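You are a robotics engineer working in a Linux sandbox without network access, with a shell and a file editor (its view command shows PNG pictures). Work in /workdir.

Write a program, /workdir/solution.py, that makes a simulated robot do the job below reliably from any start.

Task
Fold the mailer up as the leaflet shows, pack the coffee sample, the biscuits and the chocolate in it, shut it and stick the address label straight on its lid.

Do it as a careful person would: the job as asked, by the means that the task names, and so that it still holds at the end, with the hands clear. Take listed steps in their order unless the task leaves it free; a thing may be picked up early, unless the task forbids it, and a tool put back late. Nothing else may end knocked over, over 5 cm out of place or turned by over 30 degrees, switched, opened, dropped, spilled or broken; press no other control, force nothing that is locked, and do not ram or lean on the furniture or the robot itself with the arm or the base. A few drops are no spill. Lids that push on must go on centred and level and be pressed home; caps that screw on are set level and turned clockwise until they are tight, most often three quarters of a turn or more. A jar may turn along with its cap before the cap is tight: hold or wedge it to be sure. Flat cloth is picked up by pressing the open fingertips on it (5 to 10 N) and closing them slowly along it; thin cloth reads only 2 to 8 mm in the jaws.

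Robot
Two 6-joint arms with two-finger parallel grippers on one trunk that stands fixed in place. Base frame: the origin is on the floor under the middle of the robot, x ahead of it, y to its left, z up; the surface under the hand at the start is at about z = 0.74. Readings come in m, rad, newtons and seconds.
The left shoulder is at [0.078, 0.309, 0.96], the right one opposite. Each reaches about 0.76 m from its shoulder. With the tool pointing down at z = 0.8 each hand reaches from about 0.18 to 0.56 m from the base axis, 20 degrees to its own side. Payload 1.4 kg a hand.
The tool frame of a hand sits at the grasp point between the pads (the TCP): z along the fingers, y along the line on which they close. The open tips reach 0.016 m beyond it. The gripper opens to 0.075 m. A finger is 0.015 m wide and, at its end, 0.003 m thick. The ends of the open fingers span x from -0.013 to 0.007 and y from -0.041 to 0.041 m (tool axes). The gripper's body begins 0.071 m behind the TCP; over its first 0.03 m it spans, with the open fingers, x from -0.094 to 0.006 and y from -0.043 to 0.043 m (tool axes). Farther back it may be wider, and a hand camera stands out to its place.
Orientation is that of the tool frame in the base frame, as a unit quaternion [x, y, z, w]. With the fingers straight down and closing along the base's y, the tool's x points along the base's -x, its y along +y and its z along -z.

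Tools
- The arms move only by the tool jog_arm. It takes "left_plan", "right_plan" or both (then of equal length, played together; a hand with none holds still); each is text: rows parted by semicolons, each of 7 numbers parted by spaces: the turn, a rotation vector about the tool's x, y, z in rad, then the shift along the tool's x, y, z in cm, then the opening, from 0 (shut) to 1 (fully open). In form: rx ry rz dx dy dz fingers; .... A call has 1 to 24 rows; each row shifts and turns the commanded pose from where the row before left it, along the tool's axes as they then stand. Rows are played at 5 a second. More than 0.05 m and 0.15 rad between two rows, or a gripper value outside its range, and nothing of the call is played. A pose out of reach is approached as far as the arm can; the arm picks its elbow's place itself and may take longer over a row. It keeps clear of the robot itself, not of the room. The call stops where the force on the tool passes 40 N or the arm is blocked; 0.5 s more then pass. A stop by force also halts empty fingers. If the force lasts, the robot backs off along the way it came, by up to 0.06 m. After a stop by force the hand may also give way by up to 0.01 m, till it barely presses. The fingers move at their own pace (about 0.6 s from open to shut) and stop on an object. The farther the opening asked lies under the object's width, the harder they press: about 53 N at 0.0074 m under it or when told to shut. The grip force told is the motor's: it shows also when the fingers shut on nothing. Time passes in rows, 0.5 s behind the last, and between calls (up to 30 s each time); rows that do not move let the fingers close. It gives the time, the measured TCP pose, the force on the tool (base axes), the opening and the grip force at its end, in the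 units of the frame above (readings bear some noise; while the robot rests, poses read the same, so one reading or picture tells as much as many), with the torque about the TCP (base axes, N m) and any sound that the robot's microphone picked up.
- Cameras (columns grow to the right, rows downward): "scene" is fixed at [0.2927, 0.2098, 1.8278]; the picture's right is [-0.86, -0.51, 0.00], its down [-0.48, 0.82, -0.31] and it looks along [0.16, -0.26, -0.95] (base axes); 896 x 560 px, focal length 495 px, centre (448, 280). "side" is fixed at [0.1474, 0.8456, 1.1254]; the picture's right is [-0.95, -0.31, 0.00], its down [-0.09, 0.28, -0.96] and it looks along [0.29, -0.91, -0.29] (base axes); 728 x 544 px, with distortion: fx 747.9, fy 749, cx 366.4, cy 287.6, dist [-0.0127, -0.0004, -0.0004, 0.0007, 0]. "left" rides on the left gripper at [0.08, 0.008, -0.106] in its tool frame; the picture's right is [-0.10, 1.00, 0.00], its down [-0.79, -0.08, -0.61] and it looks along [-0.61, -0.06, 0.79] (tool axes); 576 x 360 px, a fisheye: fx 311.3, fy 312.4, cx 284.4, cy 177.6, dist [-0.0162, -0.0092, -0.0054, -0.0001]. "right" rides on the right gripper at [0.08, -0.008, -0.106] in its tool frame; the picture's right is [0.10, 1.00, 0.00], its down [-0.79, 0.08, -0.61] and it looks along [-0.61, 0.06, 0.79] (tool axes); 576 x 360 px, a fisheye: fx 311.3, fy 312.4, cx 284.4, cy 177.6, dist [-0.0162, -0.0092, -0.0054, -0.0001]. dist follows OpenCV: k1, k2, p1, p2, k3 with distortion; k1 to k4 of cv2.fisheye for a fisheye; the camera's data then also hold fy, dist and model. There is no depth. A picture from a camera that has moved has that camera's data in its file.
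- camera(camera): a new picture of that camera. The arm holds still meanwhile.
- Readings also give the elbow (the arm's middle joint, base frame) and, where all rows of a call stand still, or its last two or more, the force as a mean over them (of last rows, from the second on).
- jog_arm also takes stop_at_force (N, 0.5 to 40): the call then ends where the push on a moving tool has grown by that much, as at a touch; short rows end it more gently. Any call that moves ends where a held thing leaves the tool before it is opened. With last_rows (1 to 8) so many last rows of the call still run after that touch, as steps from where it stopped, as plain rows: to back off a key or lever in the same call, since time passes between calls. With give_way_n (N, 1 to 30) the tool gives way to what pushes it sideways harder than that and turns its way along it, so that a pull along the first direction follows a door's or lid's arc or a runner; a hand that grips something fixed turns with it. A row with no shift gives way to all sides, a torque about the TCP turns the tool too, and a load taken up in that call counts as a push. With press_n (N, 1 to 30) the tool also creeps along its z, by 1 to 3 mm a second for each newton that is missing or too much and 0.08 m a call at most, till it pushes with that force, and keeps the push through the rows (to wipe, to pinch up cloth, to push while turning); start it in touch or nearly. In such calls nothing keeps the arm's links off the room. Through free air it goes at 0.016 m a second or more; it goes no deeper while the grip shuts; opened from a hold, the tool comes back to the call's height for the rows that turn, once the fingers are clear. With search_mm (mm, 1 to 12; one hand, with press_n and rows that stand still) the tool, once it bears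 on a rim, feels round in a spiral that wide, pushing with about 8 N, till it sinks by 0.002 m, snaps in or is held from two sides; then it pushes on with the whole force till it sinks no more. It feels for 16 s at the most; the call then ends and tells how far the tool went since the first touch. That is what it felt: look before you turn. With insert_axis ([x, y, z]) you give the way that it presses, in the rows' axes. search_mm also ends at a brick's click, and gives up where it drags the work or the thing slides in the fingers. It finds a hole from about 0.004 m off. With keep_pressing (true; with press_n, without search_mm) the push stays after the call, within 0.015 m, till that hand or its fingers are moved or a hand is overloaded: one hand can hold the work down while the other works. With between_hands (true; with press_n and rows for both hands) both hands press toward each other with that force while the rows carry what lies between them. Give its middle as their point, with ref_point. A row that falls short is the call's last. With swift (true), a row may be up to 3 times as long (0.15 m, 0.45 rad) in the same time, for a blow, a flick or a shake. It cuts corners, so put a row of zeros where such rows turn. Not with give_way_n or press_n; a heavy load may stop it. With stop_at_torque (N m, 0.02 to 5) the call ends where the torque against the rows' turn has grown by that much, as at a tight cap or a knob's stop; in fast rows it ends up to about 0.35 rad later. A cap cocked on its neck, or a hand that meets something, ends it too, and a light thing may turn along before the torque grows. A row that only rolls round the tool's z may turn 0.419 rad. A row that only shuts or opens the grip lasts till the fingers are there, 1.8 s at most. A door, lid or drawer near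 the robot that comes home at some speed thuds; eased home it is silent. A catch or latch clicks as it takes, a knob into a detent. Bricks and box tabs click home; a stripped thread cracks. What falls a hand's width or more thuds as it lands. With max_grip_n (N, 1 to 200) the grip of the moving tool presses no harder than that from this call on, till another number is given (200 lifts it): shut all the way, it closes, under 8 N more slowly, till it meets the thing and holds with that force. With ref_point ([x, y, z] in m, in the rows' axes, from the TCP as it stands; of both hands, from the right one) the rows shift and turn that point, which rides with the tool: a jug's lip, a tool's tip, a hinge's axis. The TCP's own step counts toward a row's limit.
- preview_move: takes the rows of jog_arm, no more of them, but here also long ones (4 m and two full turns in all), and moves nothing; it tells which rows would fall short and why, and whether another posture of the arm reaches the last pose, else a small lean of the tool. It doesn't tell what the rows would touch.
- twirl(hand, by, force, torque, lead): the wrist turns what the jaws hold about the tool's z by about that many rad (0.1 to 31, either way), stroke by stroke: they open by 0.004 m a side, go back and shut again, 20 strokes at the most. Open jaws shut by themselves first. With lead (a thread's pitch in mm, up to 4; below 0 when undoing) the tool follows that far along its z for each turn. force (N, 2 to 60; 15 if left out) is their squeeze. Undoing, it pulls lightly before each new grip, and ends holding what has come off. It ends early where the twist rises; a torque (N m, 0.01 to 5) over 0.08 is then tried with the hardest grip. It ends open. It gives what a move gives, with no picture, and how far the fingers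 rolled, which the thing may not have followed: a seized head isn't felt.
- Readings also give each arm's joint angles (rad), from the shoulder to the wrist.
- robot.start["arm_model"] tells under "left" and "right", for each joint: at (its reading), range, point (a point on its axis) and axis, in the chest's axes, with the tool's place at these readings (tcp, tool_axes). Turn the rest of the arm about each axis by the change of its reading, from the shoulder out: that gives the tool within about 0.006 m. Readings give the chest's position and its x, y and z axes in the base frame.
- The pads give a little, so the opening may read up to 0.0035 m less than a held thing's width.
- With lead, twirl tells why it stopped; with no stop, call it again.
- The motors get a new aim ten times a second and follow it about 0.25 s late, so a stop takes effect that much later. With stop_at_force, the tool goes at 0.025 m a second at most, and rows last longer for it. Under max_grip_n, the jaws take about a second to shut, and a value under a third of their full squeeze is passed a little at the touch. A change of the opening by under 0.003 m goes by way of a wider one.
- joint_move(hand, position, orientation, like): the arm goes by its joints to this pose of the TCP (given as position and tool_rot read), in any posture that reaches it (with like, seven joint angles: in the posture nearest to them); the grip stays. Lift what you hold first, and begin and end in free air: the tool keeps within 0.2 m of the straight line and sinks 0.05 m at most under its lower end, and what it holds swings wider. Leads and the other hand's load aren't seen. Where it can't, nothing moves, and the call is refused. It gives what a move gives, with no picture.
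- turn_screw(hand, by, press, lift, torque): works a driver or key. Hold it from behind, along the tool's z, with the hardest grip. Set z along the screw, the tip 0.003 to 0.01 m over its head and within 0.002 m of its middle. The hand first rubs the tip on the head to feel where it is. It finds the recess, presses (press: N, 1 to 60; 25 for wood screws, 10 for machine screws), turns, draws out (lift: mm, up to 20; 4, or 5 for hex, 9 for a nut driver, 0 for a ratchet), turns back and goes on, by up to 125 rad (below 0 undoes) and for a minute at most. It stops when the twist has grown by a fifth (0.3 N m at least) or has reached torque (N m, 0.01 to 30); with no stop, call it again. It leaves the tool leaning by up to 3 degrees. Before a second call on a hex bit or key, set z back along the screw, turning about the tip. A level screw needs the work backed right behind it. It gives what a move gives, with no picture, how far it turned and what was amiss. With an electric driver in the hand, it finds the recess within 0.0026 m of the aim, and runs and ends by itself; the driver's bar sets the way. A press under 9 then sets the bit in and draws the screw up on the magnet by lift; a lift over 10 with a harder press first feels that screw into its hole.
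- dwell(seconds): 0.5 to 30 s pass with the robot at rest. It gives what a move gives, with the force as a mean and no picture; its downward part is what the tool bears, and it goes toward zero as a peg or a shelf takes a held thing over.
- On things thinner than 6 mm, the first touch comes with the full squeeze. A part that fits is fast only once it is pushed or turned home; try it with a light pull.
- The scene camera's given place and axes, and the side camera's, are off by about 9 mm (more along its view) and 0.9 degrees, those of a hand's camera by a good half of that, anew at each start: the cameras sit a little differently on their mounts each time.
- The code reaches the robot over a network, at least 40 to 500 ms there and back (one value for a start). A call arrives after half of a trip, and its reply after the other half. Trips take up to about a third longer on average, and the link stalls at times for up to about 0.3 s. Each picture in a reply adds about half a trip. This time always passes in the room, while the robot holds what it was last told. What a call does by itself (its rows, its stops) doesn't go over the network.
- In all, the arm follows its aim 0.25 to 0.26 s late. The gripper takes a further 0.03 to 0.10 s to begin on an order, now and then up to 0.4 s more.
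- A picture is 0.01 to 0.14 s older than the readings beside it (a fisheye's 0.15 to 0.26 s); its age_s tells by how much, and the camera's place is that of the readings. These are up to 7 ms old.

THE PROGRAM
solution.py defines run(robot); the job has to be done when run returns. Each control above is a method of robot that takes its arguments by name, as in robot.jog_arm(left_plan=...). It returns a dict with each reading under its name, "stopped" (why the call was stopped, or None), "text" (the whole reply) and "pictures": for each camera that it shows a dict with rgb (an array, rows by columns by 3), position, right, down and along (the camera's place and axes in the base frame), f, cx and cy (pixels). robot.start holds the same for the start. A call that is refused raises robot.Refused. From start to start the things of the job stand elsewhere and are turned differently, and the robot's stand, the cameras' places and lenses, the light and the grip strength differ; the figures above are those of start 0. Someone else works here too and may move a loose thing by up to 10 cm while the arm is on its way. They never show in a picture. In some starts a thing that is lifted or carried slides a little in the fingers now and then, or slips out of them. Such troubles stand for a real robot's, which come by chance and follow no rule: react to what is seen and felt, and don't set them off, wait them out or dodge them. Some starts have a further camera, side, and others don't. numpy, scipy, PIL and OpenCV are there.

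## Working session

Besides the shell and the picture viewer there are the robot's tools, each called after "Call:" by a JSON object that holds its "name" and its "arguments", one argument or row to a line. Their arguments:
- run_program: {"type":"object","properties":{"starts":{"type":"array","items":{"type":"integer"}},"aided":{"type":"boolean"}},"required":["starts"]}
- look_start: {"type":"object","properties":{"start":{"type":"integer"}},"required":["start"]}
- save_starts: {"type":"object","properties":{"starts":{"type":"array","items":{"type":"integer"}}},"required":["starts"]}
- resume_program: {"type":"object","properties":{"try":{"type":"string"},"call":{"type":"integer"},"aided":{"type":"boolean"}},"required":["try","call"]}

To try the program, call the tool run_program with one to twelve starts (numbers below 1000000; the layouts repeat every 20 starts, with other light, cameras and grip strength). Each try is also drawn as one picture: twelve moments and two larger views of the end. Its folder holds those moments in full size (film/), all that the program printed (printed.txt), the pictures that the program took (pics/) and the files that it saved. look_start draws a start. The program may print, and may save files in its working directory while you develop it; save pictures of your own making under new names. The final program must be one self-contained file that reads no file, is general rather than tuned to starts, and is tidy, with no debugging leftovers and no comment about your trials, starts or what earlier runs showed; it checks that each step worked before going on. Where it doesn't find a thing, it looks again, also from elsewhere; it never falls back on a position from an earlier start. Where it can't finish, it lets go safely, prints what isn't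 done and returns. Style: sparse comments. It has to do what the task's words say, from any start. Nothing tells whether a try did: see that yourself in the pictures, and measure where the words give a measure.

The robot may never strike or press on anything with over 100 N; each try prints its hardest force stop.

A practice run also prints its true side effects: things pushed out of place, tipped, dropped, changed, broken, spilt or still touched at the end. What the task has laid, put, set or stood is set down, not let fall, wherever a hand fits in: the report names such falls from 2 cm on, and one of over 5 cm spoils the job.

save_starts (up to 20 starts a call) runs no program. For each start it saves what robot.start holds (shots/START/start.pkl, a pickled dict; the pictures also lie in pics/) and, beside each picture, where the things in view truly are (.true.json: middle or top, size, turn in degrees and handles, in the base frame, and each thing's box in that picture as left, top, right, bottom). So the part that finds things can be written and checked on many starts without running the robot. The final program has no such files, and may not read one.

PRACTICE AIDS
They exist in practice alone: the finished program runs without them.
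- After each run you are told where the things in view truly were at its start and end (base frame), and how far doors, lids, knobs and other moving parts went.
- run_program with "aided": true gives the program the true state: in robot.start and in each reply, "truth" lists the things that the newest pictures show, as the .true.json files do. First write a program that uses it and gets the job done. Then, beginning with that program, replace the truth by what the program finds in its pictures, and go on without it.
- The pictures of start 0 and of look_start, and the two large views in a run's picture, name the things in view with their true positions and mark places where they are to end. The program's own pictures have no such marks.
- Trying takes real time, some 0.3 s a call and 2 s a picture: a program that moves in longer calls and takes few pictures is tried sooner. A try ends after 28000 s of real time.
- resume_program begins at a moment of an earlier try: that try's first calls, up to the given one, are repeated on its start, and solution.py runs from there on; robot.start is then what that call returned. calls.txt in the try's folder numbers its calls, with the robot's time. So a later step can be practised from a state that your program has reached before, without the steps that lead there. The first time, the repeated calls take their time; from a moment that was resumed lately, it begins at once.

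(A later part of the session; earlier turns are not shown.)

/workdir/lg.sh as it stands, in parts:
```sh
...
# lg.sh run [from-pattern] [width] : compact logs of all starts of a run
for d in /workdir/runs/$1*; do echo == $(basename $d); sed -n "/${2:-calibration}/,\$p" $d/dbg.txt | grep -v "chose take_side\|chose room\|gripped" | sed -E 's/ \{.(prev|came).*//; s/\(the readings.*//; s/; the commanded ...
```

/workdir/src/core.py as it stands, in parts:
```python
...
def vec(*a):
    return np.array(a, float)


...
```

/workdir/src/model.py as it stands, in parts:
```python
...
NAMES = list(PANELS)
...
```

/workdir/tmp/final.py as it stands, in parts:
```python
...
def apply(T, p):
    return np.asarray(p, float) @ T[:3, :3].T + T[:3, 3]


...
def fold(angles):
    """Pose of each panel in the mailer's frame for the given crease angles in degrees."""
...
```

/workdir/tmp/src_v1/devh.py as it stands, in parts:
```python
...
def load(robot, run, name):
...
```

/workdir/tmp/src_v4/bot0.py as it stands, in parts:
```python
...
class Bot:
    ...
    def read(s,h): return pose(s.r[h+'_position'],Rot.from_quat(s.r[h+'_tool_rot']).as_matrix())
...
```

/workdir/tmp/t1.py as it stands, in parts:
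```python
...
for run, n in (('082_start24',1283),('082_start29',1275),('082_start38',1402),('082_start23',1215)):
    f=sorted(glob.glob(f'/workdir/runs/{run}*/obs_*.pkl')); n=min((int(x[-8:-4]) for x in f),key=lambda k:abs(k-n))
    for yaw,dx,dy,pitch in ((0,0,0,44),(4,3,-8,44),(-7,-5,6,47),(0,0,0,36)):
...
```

```bash
cd /workdir; cat tmp/ld.py; cat src/track.py; sed -n '1,35p;58,120p' src/devh.py | cut -c1-260
```

```text
import sys, pickle, os, types, glob, numpy as np
os.environ['OMP_NUM_THREADS']='1'; os.chdir('/workdir/tmp')
sol = types.ModuleType('sol'); sys.modules['sol'] = sol
exec(compile(open(os.environ.get('SOL', '/workdir/solution.py')).read(), 'solution.py', 'exec'), sol.__dict__)
sol.note = lambda *a: print(*[("%.2f" % x if isinstance(x, float) else x) for x in a], flush=True)
globals().update({k: v for k, v in sol.__dict__.items() if not k.startswith('__')})
def ck(run, name):
    job = pickle.load(open(glob.glob(f'/workdir/runs/{run}*')[0] + f'/ck_{name}.pkl', 'rb'))[1]
    return job
def obs(run, n):
    V, frame, guess, parts, F, A, truth, off = pickle.load(open(glob.glob(f'/workdir/runs/{run}*')[0] + '/obs_%04d.pkl' % n, 'rb'))
    views = []
    for d in V:
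        v = sol.View.__new__(sol.View); v.__dict__.update(d); v.rgb = cv2.imdecode(d['png'], 1); v.prepare(d['balls']); views.append(v)
    return views, frame, guess, parts, F, A, truth
def steps_of(job, arm, steps):
    F = inv(job.frame)
    for s in steps:
        T = F @ s.pose; r = arm.as_read(s.pose); C = F @ arm.true(arm.bent(r, np.array(s.push, float)) @ r)
        print('tip', apply(T, TIP) * 1e3, 'cmd', apply(C, TIP) * 1e3, 'z', T[:3, 2] * 100, 'y', T[:3, 1] * 100, 'q', np.degrees(arm.chain.ik(r)[0]).round())


def find_mailer(view, angles, near, span, turn):
    """The mailer's frame by a search for its outline, or None."""
    faces = [apply(T, np.c_[pts, 0 * pts[:, 0]]) for T, (_, _, _, pts) in zip(fold(angles), PANELS.values())]
    yaws = heading(near[:3, 0]) + np.arange(-turn, turn + 1, 3)
    frame, score = view.match(view.evidence("card"), faces, TABLE + HALF, near[:2, 3], vec(*span), yaws, 0.005)
    return frame if score > 0.2 else None


def card_edges(view, T, placed, reach):
    """The rim points that a camera at T sees as edges, where the picture shows them, and how clearly."""
    M, P = placed[RIM_PANEL, :3, :3], rim_points(placed)
    along, out = np.einsum("nij,nj->ni", M, np.cross(UP, RIM_OUT)), np.einsum("nij,nj->ni", M, RIM_OUT)
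    px, ahead, outside, above = view.project(P + 0.001 * np.array([0 * P, along, out, M[:, :, 2]]), T)
    n = (ahead - px)[:, ::-1] * (1, -1) / (np.linalg.norm(ahead - px, axis=1, keepdims=True) + 1e-9)
    n *= np.sign(dot(outside - px, n) + 1e-12)[:, None]
    local = RIM + HALF * np.sign(dot(above - px, n))[:, None] * UP
    px = view.project(rim_points(placed, RIM_PANEL, local), T)
    k = np.flatnonzero((px > 3).all(1) & (px < vec(*view.light.shape[::-1]) - 4).all(1) & (apply(inv(T), P)[:, 2] > 0.01))
    if len(k):
        k = k[np.isfinite(sample(view.light, px[k]))]
    if not len(k):
        return k, local[k], n[k], px[k], np.zeros(0), np.zeros(0)
    beyond = px[k] + vec(1.5, 4, min(reach, 12))[:, None, None] * n[k]
    depth, first = (a.reshape(3, -1) for a in cast(placed, T[:3, 3], view.rays(beyond.reshape(-1, 2)) @ T[:3, :3].T))
    free = (first < 0).all(0)
    behind = depth - np.linalg.norm(P[k] - T[:3, 3], axis=1)
    inner = (first[0] == first[1]) & (first[0] >= 0) & (behind[:2] > 0.008).all(0) & (dot(M[k, :, 2], placed[first[0], :3, 2]) ** 2 < 0.8)
    target, strength = find_steps(view.brown, px[k], n[k], reach)
    shade, contrast = find_steps(view.light, px[k], n[k], reach, signed=False)
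    target, strength = np.where(free[:, None], target, shade), np.where(free, strength / 0.08, contrast / 0.12)
    use = (free | inner) & np.isfinite(strength)
    k = k[use]
    return k, local[k], n[k], target[use], strength[use], dot(target[use] - px[k], n[k])


def fit_card(views, state, x, sigma, reaches):
    """Fits x, where state(x) gives the cameras' poses in the mailer's frame and the crease angles."""
    def match(x, reach):
        cams, angles = state(x)
        found = [card_edges(view, T, fold(angles), reach) for view, T in zip(views, cams)]

        def misses(x):
            cams, angles = state(x)
            placed, r = fold(angles), []
            for view, T, (k, local, n, target, strength, _) in zip(views, cams, found):
                r.append(dot(view.project(rim_points(placed, RIM_PANEL[k], local), T) - target, n)[strength > 1])
            return np.concatenate(r)

        return misses, sum(len(f[0]) for f in found)

    return fit_edges(match, x, sigma, reaches)


def agreement(views, frame, angles):
    """Grows with each predicted edge point that the pictures show, and falls with each that they do not."""
    total, placed = 0, fold(angles)
    for view in views:
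        reach = 5 if view.hand else 2
        _, _, _, _, strength, miss = card_edges(view, inv(frame) @ view.T, placed, reach)
        total += (np.clip(strength - 0.3, 0, 1) * (1 - 0.5 * (miss / reach) ** 2) - 0.55).sum()
    return total


def card_above(view, frame):
    """The share of card in what a picture shows just above the outline of the shut mailer."""
    masks = []
    for height in (0.083, 0.11):
        ends = apply(frame, corners((0.135, 0.2, height)) + vec(0.003, 0, height / 2))
        masks.append(cv2.fillConvexPoly(np.zeros(view.light.shape, np.uint8), cv2.convexHull(view.project(ends).round().astype(np.int32)), 1))
    band = view.evidence("card")[(masks[1] > masks[0]) & np.isfinite(view.light)]
    note("   card above", float(np.mean(band > 0.5)), len(band))
    return np.mean(band > 0.5) if len(band) > 200 else 1.0


def shapes(part, angles):
    """The states that a part of the mailer may be found in."""
    if part in SIDES:
        rolls = [(0, 0, 0), (15, 0, 0), (30, 10, 0), (42, 30, 2), (50, 44, 2), (60, 44, 2), (50, 44, 30), (51, 45, 62), (66, 45, 72)]
        return [dict(zip(side_parts(part), roll)) for roll in rolls + [ROLLED] * int(angles[f"{part} inner"] > 55)]
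    if part == "shut":
        return [shut_at(back) for back in (83, 86, 89)]
    return [{part: a} for a in range(-56 * ("front ear" in part), 49 if part == "floor" else 113, 8)]


def track(views, frame, angles, parts, habit):
    """The mailer's frame and crease angles after the given parts may have moved; corrects the views' poses too."""
    def refine(frame, angles, names, reaches):
        hands = [view for view in views if view.hand]

        def state(x):
            T = frame @ pose((*x[:2], 0), rz(x[2]))
            cams = {view: view.T @ twist(x[3 + 6 * k:]) for k, view in enumerate(hands)}
            bent = {**angles, **dict(zip(names, x[3 + 6 * len(hands):]))}
            return [inv(T) @ cams.get(view, view.T) for view in views], bent, T

        sigma = [0.006, 0.006, 2] + ([0.0015] * 3 + [0.007] * 3) * len(hands) + [8] * len(names)
        x = np.r_[np.zeros(3 + 6 * len(hands)), [angles[name] for name in names]]
        x, _, agree, seen = fit_card(views, lambda x: state(x)[:2], x, sigma, reaches)
        return *state(x)[::-1], agree, seen

    found = find_mailer(views[0], angles, frame, (0.13, 0.13), 39)
    tries = [refine(start, angles, [], (12, 7, 4)) for start in (frame, found) if start is frame or start is not None and distance(start, frame) > 0.008]
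    frame, _, cams, _, _ = max(tries, key=lambda t: t[3])
    told = [view.T for view in views]
    for view, T in zip(views, cams):
        view.T = frame @ T
    for part in parts:
        angles = {**angles, **max([{}] + shapes(part, angles), key=lambda s: agreement(views, frame, {**angles, **s}) - habit * bool(s))}
    for view, T in zip(views, told):
        view.T = T
    frame, angles, cams, agree, seen = refine(frame, angles, [name for part in parts for name in shapes(part, angles)[0]], (8, 5, 3))
    for view, T in zip(views, cams):
        view.T = frame @ T
    return frame, angles, agree, seen


import pickle, glob, os, sys, time, traceback
np.set_printoptions(suppress=True, linewidth=220, precision=1)
_dbg = open("dbg.txt", "w"); _t0 = time.time()
VERBOSE = bool(os.environ.get("V")); FAKE = False; TRACE = os.environ.get("V") == "2"
def note(*a):
    print(f"[{Link.n}]", *[("%.2f" % x if isinstance(x, float) else x) for x in a], file=_dbg, flush=True)
def show(option):
    return " ".join("(%.3f %.3f %.0f)" % (*o[:2, 3], heading(o[:3, 0])) if isinstance(o, np.ndarray) else str(o) for o in option)
class Link:
    until = 2700; n = 0; truth = {}; last = None; pics = 0; real = {}
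    def __init__(s, robot): s.r = robot; s.start = robot.start; s.Refused = robot.Refused
    def __getattr__(s, name):
        if name.startswith("__"): raise AttributeError(name)
        def call(**kw):
            t0 = time.time(); r = getattr(s.r, name)(**kw); Link.n += 1; Link.real[name] = Link.real.get(name, 0) + time.time() - t0
            if name == "preview_move":
                if "every row is in reach" not in r["text"]: note("PREVIEW", r["text"][:200].replace("\n", " | "))
                return r
            if name == "camera":
                Link.pics += 1; Link.truth.update({x["name"]: x for x in r.get("truth") or []}); return r
            Link.last = r; Link.truth = {}
            if r["time_s"] > Link.until: raise TimeoutError("stage too long")
            big = {h[0]: np.round(r[h + "_force"]) for h in HANDS if np.linalg.norm(r.get(h + "_force", 0)) > 30}
            if big: note("   force", big, sys._getframe(3).f_code.co_name)
            if r.get("stopped"): note("STOPPED", r["stopped"][:200])
            for l in r["text"].split("\n"):
                if l.split(":")[0] not in KNOWN and not l.startswith(("left", "right", "chest", "stopped")): note("TEXT", l[:160])
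            return r
        return call
KNOWN = {"time_s", "", "stops so far"}
def st(arm, F, label=""):
    if sys._getframe(1).f_locals["self"].rig.robot and not FAKE:
        note("  ", label, arm.name[0], "tip", (apply(inv(F), arm.tip) * 1e3).round(1), "miss", (inv(F)[:3, :3] @ (arm.tip - apply(arm.goal, TIP)) * 1e3).round(1), "w %.1f" % (arm.width * 1e3), "f", arm.force.round())
        old = a.read; a.take(robot.start)
        if gap(old, a.read)[0] > 0.004:
            note("REPLAY OFFSET", a.name, (a.read[:3, 3] - old[:3, 3]) * 1e3)
            a.sent, a.aim = a.read @ inv(old) @ a.sent, a.read @ inv(old) @ a.aim
    return job
USE_TRUTH, SAVE = False, True
_track = Bench.track
def dev_track(self, guess, parts, habit):
    if FAKE: return self.frame @ pose(np.r_[np.random.normal(0, 0.0006, 2), 0], rz(np.random.normal(0, 0.3))), {k: np.float64(a + (k in parts) * np.random.normal(0, 1)) for k, a in guess.items()}, 100, 100
    A = {PART[n[7:]]: t["now"] for n, t in Link.truth.items() if "now" in t}
    F = true_frame(); F = None if F is None else self.off @ F
    if SAVE:
        V = [dict({k: x for k, x in v.__dict__.items() if k not in ("rgb", "red", "yellow", "light", "brown")}, png=cv2.imencode(".png", v.rgb)[1]) for v in self.views]
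        pickle.dump((V, self.frame, guess, parts, F, A, Link.truth, self.off), open("obs_%04d.pkl" % Link.n, "wb"))
    t0 = time.time(); frame, angles, agree, seen = _track(self, guess, parts, habit)
    names = [n for p in parts for n in shapes(p, guess)[0]]
    err = "" if F is None else "err %s %.1f" % ((frame[:2, 3] - F[:2, 3]) * 1e3, wrap(heading(frame[:3, 0]) - heading(F[:3, 0])))
    off = [k for k in A if k not in names and abs(A[k] - angles[k]) > 5]
    note(" see", show([frame]), err, f"{agree}/{seen}", *[f"{short(k)}={angles[k]:.0f}" + (f"/{A[k]:.0f}" if k in A else "") for k in names + off if not habit or k in A and abs(A[k] - angles[k]) > 5], "WIDE" * bool(habit), *(["tilt", Link.truth["mailer"]["tilt
    if USE_TRUTH and F is not None:
        if distance(frame, F) > 0.004: frame = F
        return frame, {**angles, **A}, 100, 100
    return frame, angles, agree, seen
Bench.track = dev_track
_prepare = View.prepare
def dev_prepare(self, balls): self.balls = balls; _prepare(self, balls)
View.prepare = dev_prepare
def staged(cls, name):
    f = getattr(cls, name)
    def g(self, *a):
        r = f(self, *a)
        if self.rig.robot and sys._getframe(1).f_code.co_name in ("perform", "finish", "main", "fill"): keep(self, name + "".join("_" + x for x in a if isinstance(x, str)))
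        return r
    g.__name__ = name; setattr(cls, name, g)
for _c, _n in ((Folding, "fold_back_ear"), (Folding, "fold_back"), (Folding, "fold_front"), (Folding, "fold_side"), (Packing, "pack"), (Closing, "bend_tuck"), (Closing, "close"), (Job, "stick_label")): staged(_c, _n)
def begin(robot):
    rig = Rig(robot); job = Job(rig, calibrate(rig)); rig.look()
    F = true_frame(); job.off = np.eye(4) if F is None else job.frame @ inv(F)
    keep(job, "cal"); return job
def run(robot):
    import types
    mod = types.ModuleType("sol"); sys.modules["sol"] = mod
    for k, v in list(globals().items()):
        if isinstance(v, type) and v.__module__ == __name__: v.__module__ = "sol"; setattr(mod, k, v)
    try: main(Link(robot))
    except Exception: note("CRASH", repr(sys.exc_info()[1]), [f"{f.name}:{f.lineno}" for f in traceback.extract_tb(sys.exc_info()[2]) if f.name not in ("g", "perform")][2:]); print("CRASH")
    note("END real=%.0f pics=%d" % (time.time() - _t0, Link.pics))
```

```bash
cd /workdir; cat > tmp/lid1.py <<'E'
from ld import *
for d in sorted(glob.glob('/workdir/runs/08[24]_start*')):
    run=d.split('/')[-1]
    L=open(d+'/dbg.txt').read().split('\n')
    k=[i for i,l in enumerate(L) if 'chose shut_lid' in l]
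    if not k: continue
    n=int(L[k[0]][1:5])
    fs=sorted(int(f[-8:-4]) for f in glob.glob(d+'/obs_*.pkl'))
    m=[f for f in fs if f>n][0]
    V,frame,guess,parts,F,A,truth,off=pickle.load(open(d+'/obs_%04d.pkl'%n,'rb'))
    V2,frame2,guess2,parts2,F2,A2,truth2,off2=pickle.load(open(d+'/obs_%04d.pkl'%m,'rb'))
    if m-n>25: print(run,'no look'); continue
    pt=lambda T,a,u: apply(T@fold(a)[NAMES.index('tuck')],vec(u,0,0)/1000)
    e=(pt(frame2,guess2,283)-pt(F,{**guess2,**A},283))*1e3
    print(run,n,m,'est back %.0f lid %.0f tuck %.0f'%(guess2['back'],guess2['lid'],guess2['tuck']),'true %.0f %.0f %.0f'%(A['back'],A['lid'],A['tuck']),'frame err',(frame2[:2,3]-F[:2,3])*1e3,'pt err',e, [l for l in L if 'probe bent' in l][:1])
E
cd tmp; python3 lid1.py
```

```text
082_start21 1041 1051 est back 85 lid -3 tuck 44 true 83 -0 44 frame err [0.3 0.5] pt err [-0.5  0.2  0.3] ['[1068]    probe bent [ 1.9 -1.6] lid=58 tuck=100 Lwing=96 Rwing=92']
082_start23 1055 1064 est back 86 lid -4 tuck 46 true 83 -1 46 frame err [ 0.7 -0.1] pt err [0.1 0.9 0.1] ['[1080]    probe bent [ 2.3 -0.8] lid=57 tuck=103 Lwing=98 Rwing=94']
082_start24 1167 1178 est back 84 lid -5 tuck 49 true 83 -1 46 frame err [-2.8 -1.4] pt err [ 0.6 -1.2 -0.5] ['[1202]    probe bent [2.5 0.2] lid=64 tuck=91 Lwing=101 Rwing=96']
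082_start26 1117 1127 est back 85 lid -4 tuck 47 true 84 -2 47 frame err [-0.3  0.1] pt err [-0.8 -0.6  0.5] ['[1147]    probe bent [ 2.4 -0.4] lid=57 tuck=106 Lwing=94 Rwing=95']
082_start27 1069 1080 est back 85 lid -3 tuck 47 true 84 -1 47 frame err [-0.1 -0.4] pt err [-1.3 -0.9  0.3] ['[1096]    probe bent [ 0.1 -0.4] lid=58 tuck=106 Lwing=95 Rwing=93']
082_start29 1190 1198 est back 84 lid -3 tuck 46 true 83 -1 46 frame err [-2.6  0.7] pt err [-1.3  0.9  0.1] ['[1221]    probe bent [-0.9 -3.1] lid=55 tuck=106 Lwing=96 Rwing=96']
082_start38 1319 1329 est back 85 lid -6 tuck 49 true 83 -1 46 frame err [-2.3 -0.3] pt err [-1.1  0.2 -0.5] ['[1349]    probe bent [ 1.8 -0.4] lid=57 tuck=105 Lwing=98 Rwing=94']
084_start25 1163 1172 est back 85 lid -2 tuck 51 true 83 1 50 frame err [ 2.8 -0.1] pt err [ 2.6 -0.9  0. ] []
084_start30 1089 1099 est back 85 lid -2 tuck 45 true 84 -0 45 frame err [1.4 0.8] pt err [0.  0.4 0.2] []
084_start31 1303 1315 est back 84 lid -6 tuck 49 true 83 -1 46 frame err [-5.5  0.2] pt err [ 0.9 -0.8 -0.9] []
084_start32 1094 1105 est back 84 lid -3 tuck 47 true 83 -1 47 frame err [-1.2 -0.4] pt err [-0.4  0.2  0.3] []Traceback (most recent call last):
  File "/workdir/tmp/lid1.py", line 15, in <module>
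    print(run,n,m,'est back %.0f lid %.0f tuck %.0f'%(guess2['back'],guess2['lid'],guess2['tuck']),'true %.0f %.0f %.0f'%(A['back'],A['lid'],A['tuck']),'frame err',(frame2[:2,3]-F[:2,3])*1e3,'pt err',e, [l for l in L if 'probe bent' in l][:1])
                                                                                                                          ~^^^^^^^^
KeyError: 'back'
```

```bash
cd /workdir; cat src/model.py; sed -n 1,200p src/space.py
```

```text
# The mailer's frame: origin in the middle of its floor panel, x toward the lid, y to the left.
TABLE = 0.74
HALF = 0.0015
SIDES = {"left": 1, "right": -1}
LABEL, FEEDER, BOARD = (0.085, 0.06, 0.0), (0.118, 0.12, 0.075), (0.29, 0.16, 0.008)
LEAFLET = (0.297, 0.42, 0.004)
LEANING = pose(0 * UP, rot((0, -1, 0), 62)) @ pose((LEAFLET[0] / 2, 0, 0))
PACKS = {"coffee sample": (0.1, 0.056, 0.017), "biscuits": (0.09, 0.052, 0.016), "chocolate": (0.085, 0.045, 0.016)}
ROLLED = (89.6, 80.5, 99.0)


def side_parts(side):
    return [f"{side} {part}" for part in ("outer", "top", "inner")]


def opposite(side):
    return HANDS[side == "left"]


def shut_at(back):
    """The angles of the shut lid, which stays level as the back wall leans."""
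    return {"back": back, "lid": 182 - back, "tuck": back - 3}


def mirrored(half):
    return half + [(u, -v) for u, v in half[::-1]]


def build_panels():
    """name: (parent, point on the crease, direction away from the crease, outline), in mm on the flat blank."""
    P = {"floor": (None, (59, 0), (-1, 0), mirrored([(-59, 93.2), (59, 93.2)]))}
    P["front"] = ("floor", (-59, 0), (-1, 0), mirrored([(-129, 90), (-59, 90)]))
    P["back"] = ("floor", (59, 0), (1, 0), mirrored([(59, 90), (130.2, 90)]))
    P["lid"] = ("back", (130.2, 0), (1, 0), mirrored([(130.2, 81.5), (243.5, 81.5)]))
    P["tuck"] = ("lid", (243.5, 0), (1, 0), mirrored([(243.5, 77), (288, 77), (297, 74.5), (303.5, 68), (306, 59)]))
    for side, s in SIDES.items():
        def add(name, parent, v, outline):
            P[f"{side} {name}"] = (parent, (0, s * v), (0, s), [(a, s * b) for a, b in outline])
        ear = [(62.5, 90), (127, 90), (127, 119), (111, 144), (62.5, 144)]
        add("front ear", "front", 90, [(-a, b) for a, b in ear])
        add("back ear", "back", 90, ear)
        add("outer", "floor", 93.2, [(-59, 93.2), (59, 93.2), (59, 164.3), (-59, 164.3)])
        add("top", f"{side} outer", 164.3, [(-55.5, 164.3), (55.5, 164.3), (55.5, 171.3), (-55.5, 171.3)])
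        add("inner", f"{side} top", 171.3, [(-55.5, 171.3), (55.5, 171.3), (52, 239), (-52, 239)])
        add("wing", "lid", 81.5, [(132, 81.5), (238, 81.5), (215, 143), (183, 143), (166, 132), (151, 118), (139, 101)])
    panels = {}
    for name, (parent, at, away, outline) in P.items():
        pts = np.array(outline, float) / 1000
        if cv2.contourArea(pts.astype(np.float32), True) < 0:
            pts = pts[::-1]
        panels[name] = (parent, vec(*at, 0) / 1000, np.cross(vec(*away, 0), UP), pts)
    return panels


PANELS = build_panels()
NAMES = list(PANELS)
PARTS = ["back", "lid", "front", *SIDES, "tuck", *(name for name in NAMES if "ear" in name or "wing" in name)]


def fold(angles):
    """Pose of each panel in the mailer's frame for the given crease angles in degrees."""
    out = {}
    for name, (parent, at, axis, _) in PANELS.items():
        T = out[parent] if parent else np.eye(4)
        if angles.get(name):
            R = cv2.Rodrigues(axis * np.radians(angles[name]))[0]
            T = T @ pose(at - R @ at, R)
        out[name] = T
    return np.array(list(out.values()))


def outline_samples(spacing=0.004):
    index, points, normals = [], [], []
    for k, (_, _, _, pts) in enumerate(PANELS.values()):
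        for a, b in zip(pts, np.roll(pts, -1, 0)):
            n = max(1, int(np.linalg.norm(b - a) / spacing))
            for s in (np.arange(n) + 0.5) / n:
                p = a + s * (b - a)
                notch = p[0] < -0.12 and abs(p[1]) < 0.014
                tab = abs(p[1]) > 0.235 and 0.016 < abs(p[0]) < 0.046
                if not (notch or tab):
                    index.append(k), points.append((*p, 0)), normals.append(unit((b[1] - a[1], a[0] - b[0], 0)))
    return np.array(index), np.array(points), np.array(normals)


RIM_PANEL, RIM, RIM_OUT = outline_samples()


def cast(placed, origin, rays):
    """Distance to, and index of, the first panel that each ray meets (-1 for none)."""
    depth, first = np.full(len(rays), np.inf), np.full(len(rays), -1)
    for k, (T, (_, _, _, pts)) in enumerate(zip(placed, PANELS.values())):
        o, d = apply(inv(T), origin), rays @ T[:3, :3]
        edge = np.roll(pts, -1, 0) - pts
        out = np.c_[edge[:, 1], -edge[:, 0]]
        for z in (-HALF, 0, HALF):
            t = (z - o[2]) / np.where(np.abs(d[:, 2]) < 1e-9, 1e-9, d[:, 2])
            hit = (t > 0) & (t < depth) & ((o[:2] + t[:, None] * d[:, :2]) @ out.T <= (pts * out).sum(1)).all(1)
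            depth[hit], first[hit] = t[hit], k
    return depth, first


def rim_points(placed, panel=RIM_PANEL, local=RIM):
    return np.einsum("nij,nj->ni", placed[panel, :3, :3], local) + placed[panel, :3, 3]


LIMB_RADII = vec(50, 42, 40, 38, 36, 43, 41, 46, 33, 42, 42) / 1000
REACH = vec(0.45, 0.45, 0.35, 0.27, 0.2, 0.1)
FINGER = np.array([(5, 14, 1.8), (-3, 14, 1.8), (4.5, 6, 2.7), (-9, 6, 2.5), (3.5, -3, 3.6), (-16, -2, 3), (-6, -4, 3.4),
                   (2.5, -12, 4.6), (-23, -10, 3.6), (-10, -15, 4.6), (1.5, -22, 5.8), (-31, -18, 4.2), (-15, -27, 6),
                   (0, -34, 7.2), (-39, -27, 5), (-25, -40, 7.5), (-1.5, -47, 8.7), (-48, -35, 5.5), (-58, -43, 6),
                   (-3, -61, 10), (-23, -60, 10), (-44, -57, 10), (-70, -52, 7), (-85, -60, 9)]) / 1000
BODY = np.array([(x, y, -84, 13) for x in (-14, -44, -74) for y in (-31, 0, 31)]
                + [(-44, 0, -110, 30), (-44, 0, -138, 30), (-80, 0, -105, 14), (0, 0, -123, 7), (16, 0, -123, 7),
                   (32, 0, -123, 7), (48, 0, -123, 7), (64, 0, -123, 7), (87, 0, -116, 19)]) / 1000


def hand_balls(width, side):
    """The hand as balls (x, y, z, radius) in its tool frame; those nearest the fingertips come first."""
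    fingers = [(x, s * (width / 2 + r), z, r) for x, z, r in FINGER for s in (1, -1)]
    body = BODY.copy()
    body[-1, 1] = side * 0.008
    return np.r_[fingers, body]


def arm_balls(arm, tools, width):
    """Joint angles, their margin, and the balls of hand and arm, for tool poses as they are read."""
    q, margin, limb = arm.chain.solve(tools)
    hand = np.r_[hand_balls(width, arm.side), arm.load]
    centres = np.einsum("...ij,kj->...ki", tools[..., :3, :3], hand[:, :3]) + tools[..., None, :3, 3]
    return q, margin, np.concatenate([centres, limb], -2), np.r_[hand[:, 3], LIMB_RADII]


def commanded(centres, bent):
    """The balls of an arm as the robot's own guard sees them while the hand pushes."""
    hand = centres[..., :-len(LIMB_RADII), :]
    return np.concatenate([apply(bent, hand), centres[..., -len(LIMB_RADII):, :]], -2)


def block(name, frame, outline, half, margin):
    """A convex prism about the plane z = 0 of a frame: its side planes, its middle plane, half its height."""
    edge = np.roll(outline, -1, 0) - outline
    out = np.c_[edge[:, 1], -edge[:, 0]] / np.linalg.norm(edge, axis=1, keepdims=True)
    sides = np.c_[out, 0 * out[:, 0], -dot(out, outline)][np.argsort(-dot(edge, edge))]
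    planes = np.r_[np.resize(sides, (8, 4)), [(0, 0, 1, 0)]] @ inv(frame)
    return name, planes, half, margin


def cuboid(name, frame, size, margin):
    return block(name, frame, rectangle(*size[:2]), size[2] / 2, margin)


def card_blocks(frame, angles, margin=0.005):
    return [block(name, frame @ T, PANELS[name][3], HALF, margin) for name, T in zip(NAMES, fold(angles))]


TABLE_BLOCK = cuboid("table", pose((0.5, 0, TABLE - 0.1)), (2, 3, 0.2), 0.008)
BEAM_BLOCK = cuboid("beam", pose((0, 0, 0.66)), (0.32, 3, 0.4), 0.012)


def block_gaps(blocks, points):
    planes, half = np.array([b[1] for b in blocks], np.float32), np.array([b[2] for b in blocks], np.float32)
    flat = points.reshape(-1, 3).astype(np.float32)
    d = (planes[..., :3].reshape(-1, 3) @ flat.T).reshape(len(blocks), 9, -1) + planes[..., 3:]
    side, up = d[:, :8].max(1), np.abs(d[:, 8]) - half[:, None]
    gaps = np.hypot(np.maximum(side, 0), np.maximum(up, 0)) + np.minimum(np.maximum(side, up), 0)
    return gaps.reshape(len(blocks), *points.shape[:-1])


class Clearance:
    """Tells by how much poses of one arm lack room, with the other arm at the given steps."""

    def __init__(self, arm, other, steps):
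        self.arm = arm
        read, true, radii = [np.full((1, 3), 9.0)], [np.full((1, 3), 9.0)], [[0]]
        for step in steps:
            T = other.as_read(step.pose)
            _, _, centres, r = arm_balls(other, T, other.width if step.width is None else step.width)
            read.append(commanded(centres, other.bent(T, step.push))), true.append(apply(step.pose @ inv(T), centres)), radii.append(r)
        self.others, self.other_radii = (np.concatenate(read), np.concatenate(true)), np.concatenate(radii)

    def lack(self, reads, error, width, blocks, tip=None, bent=np.eye(4)):
        """Shortfall in m for each kind of obstacle; things may come close near the touching point, tip."""
        q, room, centres, radii = arm_balls(self.arm, reads, width)
        true = np.einsum("...ij,...kj->...ki", error[..., :3, :3], centres) + error[..., None, :3, 3]
        centres = commanded(centres, bent)
        need = np.array([b[3] for b in blocks])[:, None] + 0 * radii
        if tip is not None:
            hand = hand_balls(width, self.arm.side)
            close = np.r_[0.1 * np.linalg.norm(hand[:, :3] - tip, axis=1) - 0.004, [-0.005] * len(self.arm.load)]
            need[:, :len(close)] = np.minimum(need[:, :len(close)], close)
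        rows = [*(need[:, None] + radii - block_gaps(blocks, true)).max(-1)]
        rows.append((BEAM_BLOCK[3] + radii - np.minimum(*block_gaps([BEAM_BLOCK], np.array([centres, true]))[0])).max(-1))
        near = 0 * rows[0] - 1
        for mine, theirs in zip((centres, true), self.others):
            d = cdist(mine.reshape(-1, 3), theirs) - self.other_radii
            near = np.maximum(near, (0.01 + radii - d.min(1).reshape(len(reads), -1)).max(-1))
        return np.array(rows + [near, (0.07 - room) / 5]), q


@dataclass
class Touch:
    """Where a point of the hand is to be, with the hand's preferred turn and how far that may give (degrees)."""
    at: np.ndarray
    turn: np.ndarray
    blocks: list
    tip: np.ndarray
    width: float
    give: tuple
    push: tuple = (0, 0, 0)
    speed: float = None
    angles: dict = None


def fit_path(clearance, touches, supple=15.0):
    """Steps through the touches with the turns of the hand that have room and change least; and what room lacks."""
    arm = clearance.arm
    spans = np.max([t.give for t in touches], 0)
    grid = np.stack(np.meshgrid(*[np.linspace(-1, 1, 9 if s > 20 else 5) if s else [0] for s in spans]), -1).reshape(-1, 3)
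    total, trail, last = 0, [], None
    for t in touches:
        tilt = grid * t.give
        R = Rot.from_euler("z", tilt[:, 2:], True).as_matrix() @ t.turn @ Rot.from_euler("xy", tilt[:, :2], True).as_matrix()
        poses = pose(t.at - R @ t.tip, R)
        nominal = at_tip(t.at, t.turn, t.tip)
        error = arm.error(arm.chain.ik(nominal)[0])
        lack, q = clearance.lack(inv(error) @ poses, error, t.width, t.blocks, t.tip, arm.bent(inv(error) @ nominal, t.push))
        cost = (grid ** 2).sum(1) + (np.maximum(lack, 0) / 0.001).sum(0) + ((np.maximum(lack, 0) / 0.002) ** 2).sum(0)
        cost += ((np.clip(lack + 0.012, 0, 0.012) / 0.012) ** 2).sum(0)
        back = None
        if last is not None:
            change = total[:, None] + cdist(last[0], tilt, "sqeuclidean") / supple ** 2 + 100 * (cdist(last[1], q, "chebyshev") > 1.6)
            back, total = change.argmin(0), change.min(0)
        total, last = total + cost, (tilt, q)
        trail.append((t, poses, lack, back, tilt))
    k, steps, worst = total.argmin(), [], (0, "")
    for t, poses, lack, back, tilt in trail[::-1]:
        steps.insert(0, Step(poses[k], t.push, t.width, t.speed))
        names = [b[0] for b in t.blocks] + ["beam", "other arm", "reach"]
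        worst = max(worst, (lack[:, k].max(), names[lack[:, k].argmax()]))
        trace(t, tilt[k], lack[:, k], names)
        k = None if back is None else back[k]
    return steps, worst


def find_way(clearance, goal, width, blocks):
    """True poses along a free way of the arm to a goal, or None."""
    arm, rng = clearance.arm, np.random.default_rng(0)
    ends = np.array([arm.aim, arm.as_read(goal)])
    qs = arm.chain.ik(ends)[0]
    errors = np.array([arm.error(q) for q in qs])

    def lacking(q):
        reads = arm.chain.fk(q)
        far = cdist(q, qs)
        share = far[:, 0] / (far.sum(1) + 1e-9)
        error = errors[0] + share[:, None, None] * (errors[1] - errors[0])
        return np.max([clearance.lack(reads, error, w, blocks)[0] for w in {width, arm.grip * OPEN}], 0), far

    allowed = np.maximum(lacking(qs)[0], 0) + 0.001

    def free(q):
        lack, far = lacking(q)
        return (lack <= (allowed[:, None] * np.clip(2 - far / 0.15, 0, 1)).max(-1)).all(0)

    def advance(a, b):
        """The farthest point that is reached on the line from a to b."""
        line = np.linspace(a, b, 2 + int(np.abs((b - a) * REACH).sum() / 0.012))
        for k in range(0, len(line), 16):
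            ok = free(line[k:k + 16])
            if not ok.all():
                return line[max(0, k + ok.argmin() - 2)]
        return b

    trees, route = ([[qs[0]]], [[qs[1]]]), list(qs) if np.allclose(advance(*qs), qs[1]) else None
    for k in range(0 if route else 500):
        size, T = rng.random() * min(0.5 + k / 40, 1.3), blend(*ends, rng.choice([k % 2, k % 2, 0.25, 0.5, 0.75]))
        T = pose(T[:3, 3] + size * rng.normal((-0.02, arm.side * 0.03, 0.1), 0.07), Rot.from_rotvec(size * rng.normal(0, 0.2, 3)).as_matrix() @ T[:3, :3])
        q, halves = np.clip(arm.chain.ik(T)[0], arm.chain.lo + 0.1, arm.chain.hi - 0.1), [None, None]
        for side in (k % 2, 1 - k % 2):
            branch = min(trees[side], key=lambda b: np.linalg.norm((b[-1] - q) * REACH) + 0.01 * len(b))
            q = advance(branch[-1], q)
            halves[side] = branch + [q]
            if not np.allclose(q, branch[-1]):
                trees[side].append(halves[side])
        if np.allclose(halves[0][-1], halves[1][-1]):
            nodes, route = halves[0] + halves[1][-2::-1], [qs[0]]
            while len(nodes) > 1:
                far = next(j for j in range(len(nodes) - 1, 0, -1) if j == 1 or np.allclose(advance(nodes[0], nodes[j]), nodes[j]))
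                nodes = nodes[far:]
                route.append(nodes[0])
            break
    if route is None:
        return None
    legs = [np.linspace(a, b, 2 + int(max(np.abs(b - a).max() / 0.14, np.linalg.norm((b - a) * REACH) / 0.04)))[1:] for a, b in zip(route, route[1:])]
    return [arm.true(T) for T in arm.chain.fk(np.concatenate(legs))[:-1]] + [goal]
```

```bash
cd /workdir; which gcc cc g++ clang; python3 -c "import numba" ; python3 -c "import mujoco"; grep -l "probe bent\|shut_lid" runs/0[5-8]*/dbg.txt | tr '\n' ' '; for d in runs/07[3-9]* runs/08[0-1]*; do echo == $d; sed -n '/chose shut_lid/,$p' $d/dbg.txt | grep "probe\|tip" | head -14 | cut -c1-170; done
```

```text
runs/066_start17/dbg.txt runs/080_start37/dbg.txt runs/082_start21/dbg.txt runs/082_start23/dbg.txt runs/082_start24/dbg.txt runs/082_start26/dbg.txt runs/082_start27/dbg.txt runs/082_start29/dbg.txt runs/082_start38/dbg.txt runs/084_start25/dbg.txt runs/084_start30/dbg.txt runs/084_start31/dbg.txt runs/084_start32/dbg.txt runs/084_start35/dbg.txt runs/084_start36/dbg.txt runs/084_start38/dbg.txt runs/084_start39/dbg.txt == runs/073_start17
== runs/074_start17
== runs/075_start17
== runs/076_start1
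== runs/076_start17
== runs/077_start1
== runs/077_start17
== runs/077_start3
== runs/077_start4
== runs/078_start1
== runs/079_start17
== runs/080_start21
== runs/080_start22
== runs/080_start24
== runs/080_start26
== runs/080_start29
== runs/080_start31
== runs/080_start37
== runs/080_start38which: no gcc in (/usr/local/sbin:/usr/local/bin:/usr/sbin:/usr/bin:/sbin:/bin)
which: no cc in (/usr/local/sbin:/usr/local/bin:/usr/sbin:/usr/bin:/sbin:/bin)
which: no g++ in (/usr/local/sbin:/usr/local/bin:/usr/sbin:/usr/bin:/sbin:/bin)
which: no clang in (/usr/local/sbin:/usr/local/bin:/usr/sbin:/usr/bin:/sbin:/bin)
Traceback (most recent call last):
  File "<string>", line 1, in <module>
    import numba
ModuleNotFoundError: No module named 'numba'
```

```bash
cd /workdir; sed -n '/chose shut_lid/,$p' runs/066_start17/dbg.txt | head -30 | cut -c1-200; grep -l "probe.*tuck=" runs/0[4-7]*/dbg.txt | tr '\n' ' '; for d in $(grep -l "probe.*tuck=" runs/0[4-7]*/dbg.txt); do echo == $d; grep "probe.*tuck=\|tip" $d | tail -16 | cut -c1-150; done | tail -90
```

```text
(no output)
```

```bash
cd /workdir; grep -c . runs/066_start17/dbg.txt; tail -30 runs/066_start17/dbg.txt | cut -c1-200; for d in runs/06[0-9]* runs/07[0-9]*; do n=$(grep -c "tuck" $d/dbg.txt); [ $n -gt 0 ] && echo $d $n; done; sed -n '/chose shut_lid/,$p' runs/080_start37/dbg.txt | head -20 | cut -c1-200
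```

```text
13
[732]   plan left lack 66.2 reach choice 2
[732] Traceback (most recent call last):
  File "solution.py", line 1411, in run
    try: main(Link(robot))
         ~~~~^^^^^^^^^^^^^
  File "solution.py", line 1480, in main
    job.shut_lid(L)
    ~~~~~~~~~~~~^^^
  File "solution.py", line 1358, in shut_lid
    steps = self.plan(arm, map(touches, (10, 20, 30)))
  File "solution.py", line 946, in plan
    raise Failed(f"the {arm.name} hand has no room ({best[1]})")
sol.Failed: the left hand has no room (reach)

runs/064_start17 4
runs/065_start17 4
runs/067_start17 2
runs/068_start17 2
runs/069_start17 1
runs/073_start17 1
runs/074_start17 5
runs/078_start1 1
[1111]  chose shut_lid 0 left lack 0.0
[1122]  see (0.342 -0.039 -2) err [ 1.7 -1.2] -0.8 121/167 Rtop=80/85 Lbear=97/90 Rbear=98/90 
[1149]  see (0.327 -0.030 -2) err [-1.1  0.8] -0.0 306/330 lid=70/70 tuck=17/50 back=84/84 Rtop=80/85 Rbear=98/90 
[1149]  chose shut_lid 0 left lack 0.0
[1162]  see (0.324 -0.030 -2) err [-1.5  0.1] -0.2 241/305 tuck=17/53 lid=70/52 Rtop=80/85 
[1164] CRASH TimeoutError('stage too long') ['shut_and_label:2174', 'attempt:2155', 'finish:2148', 'close:1877', 'until:1294', '<lambda>:1877', 'shut_lid:1973', 'approach:1333', 'go:1320', 'move:783',
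[1164] END real=2945 pics=195
```

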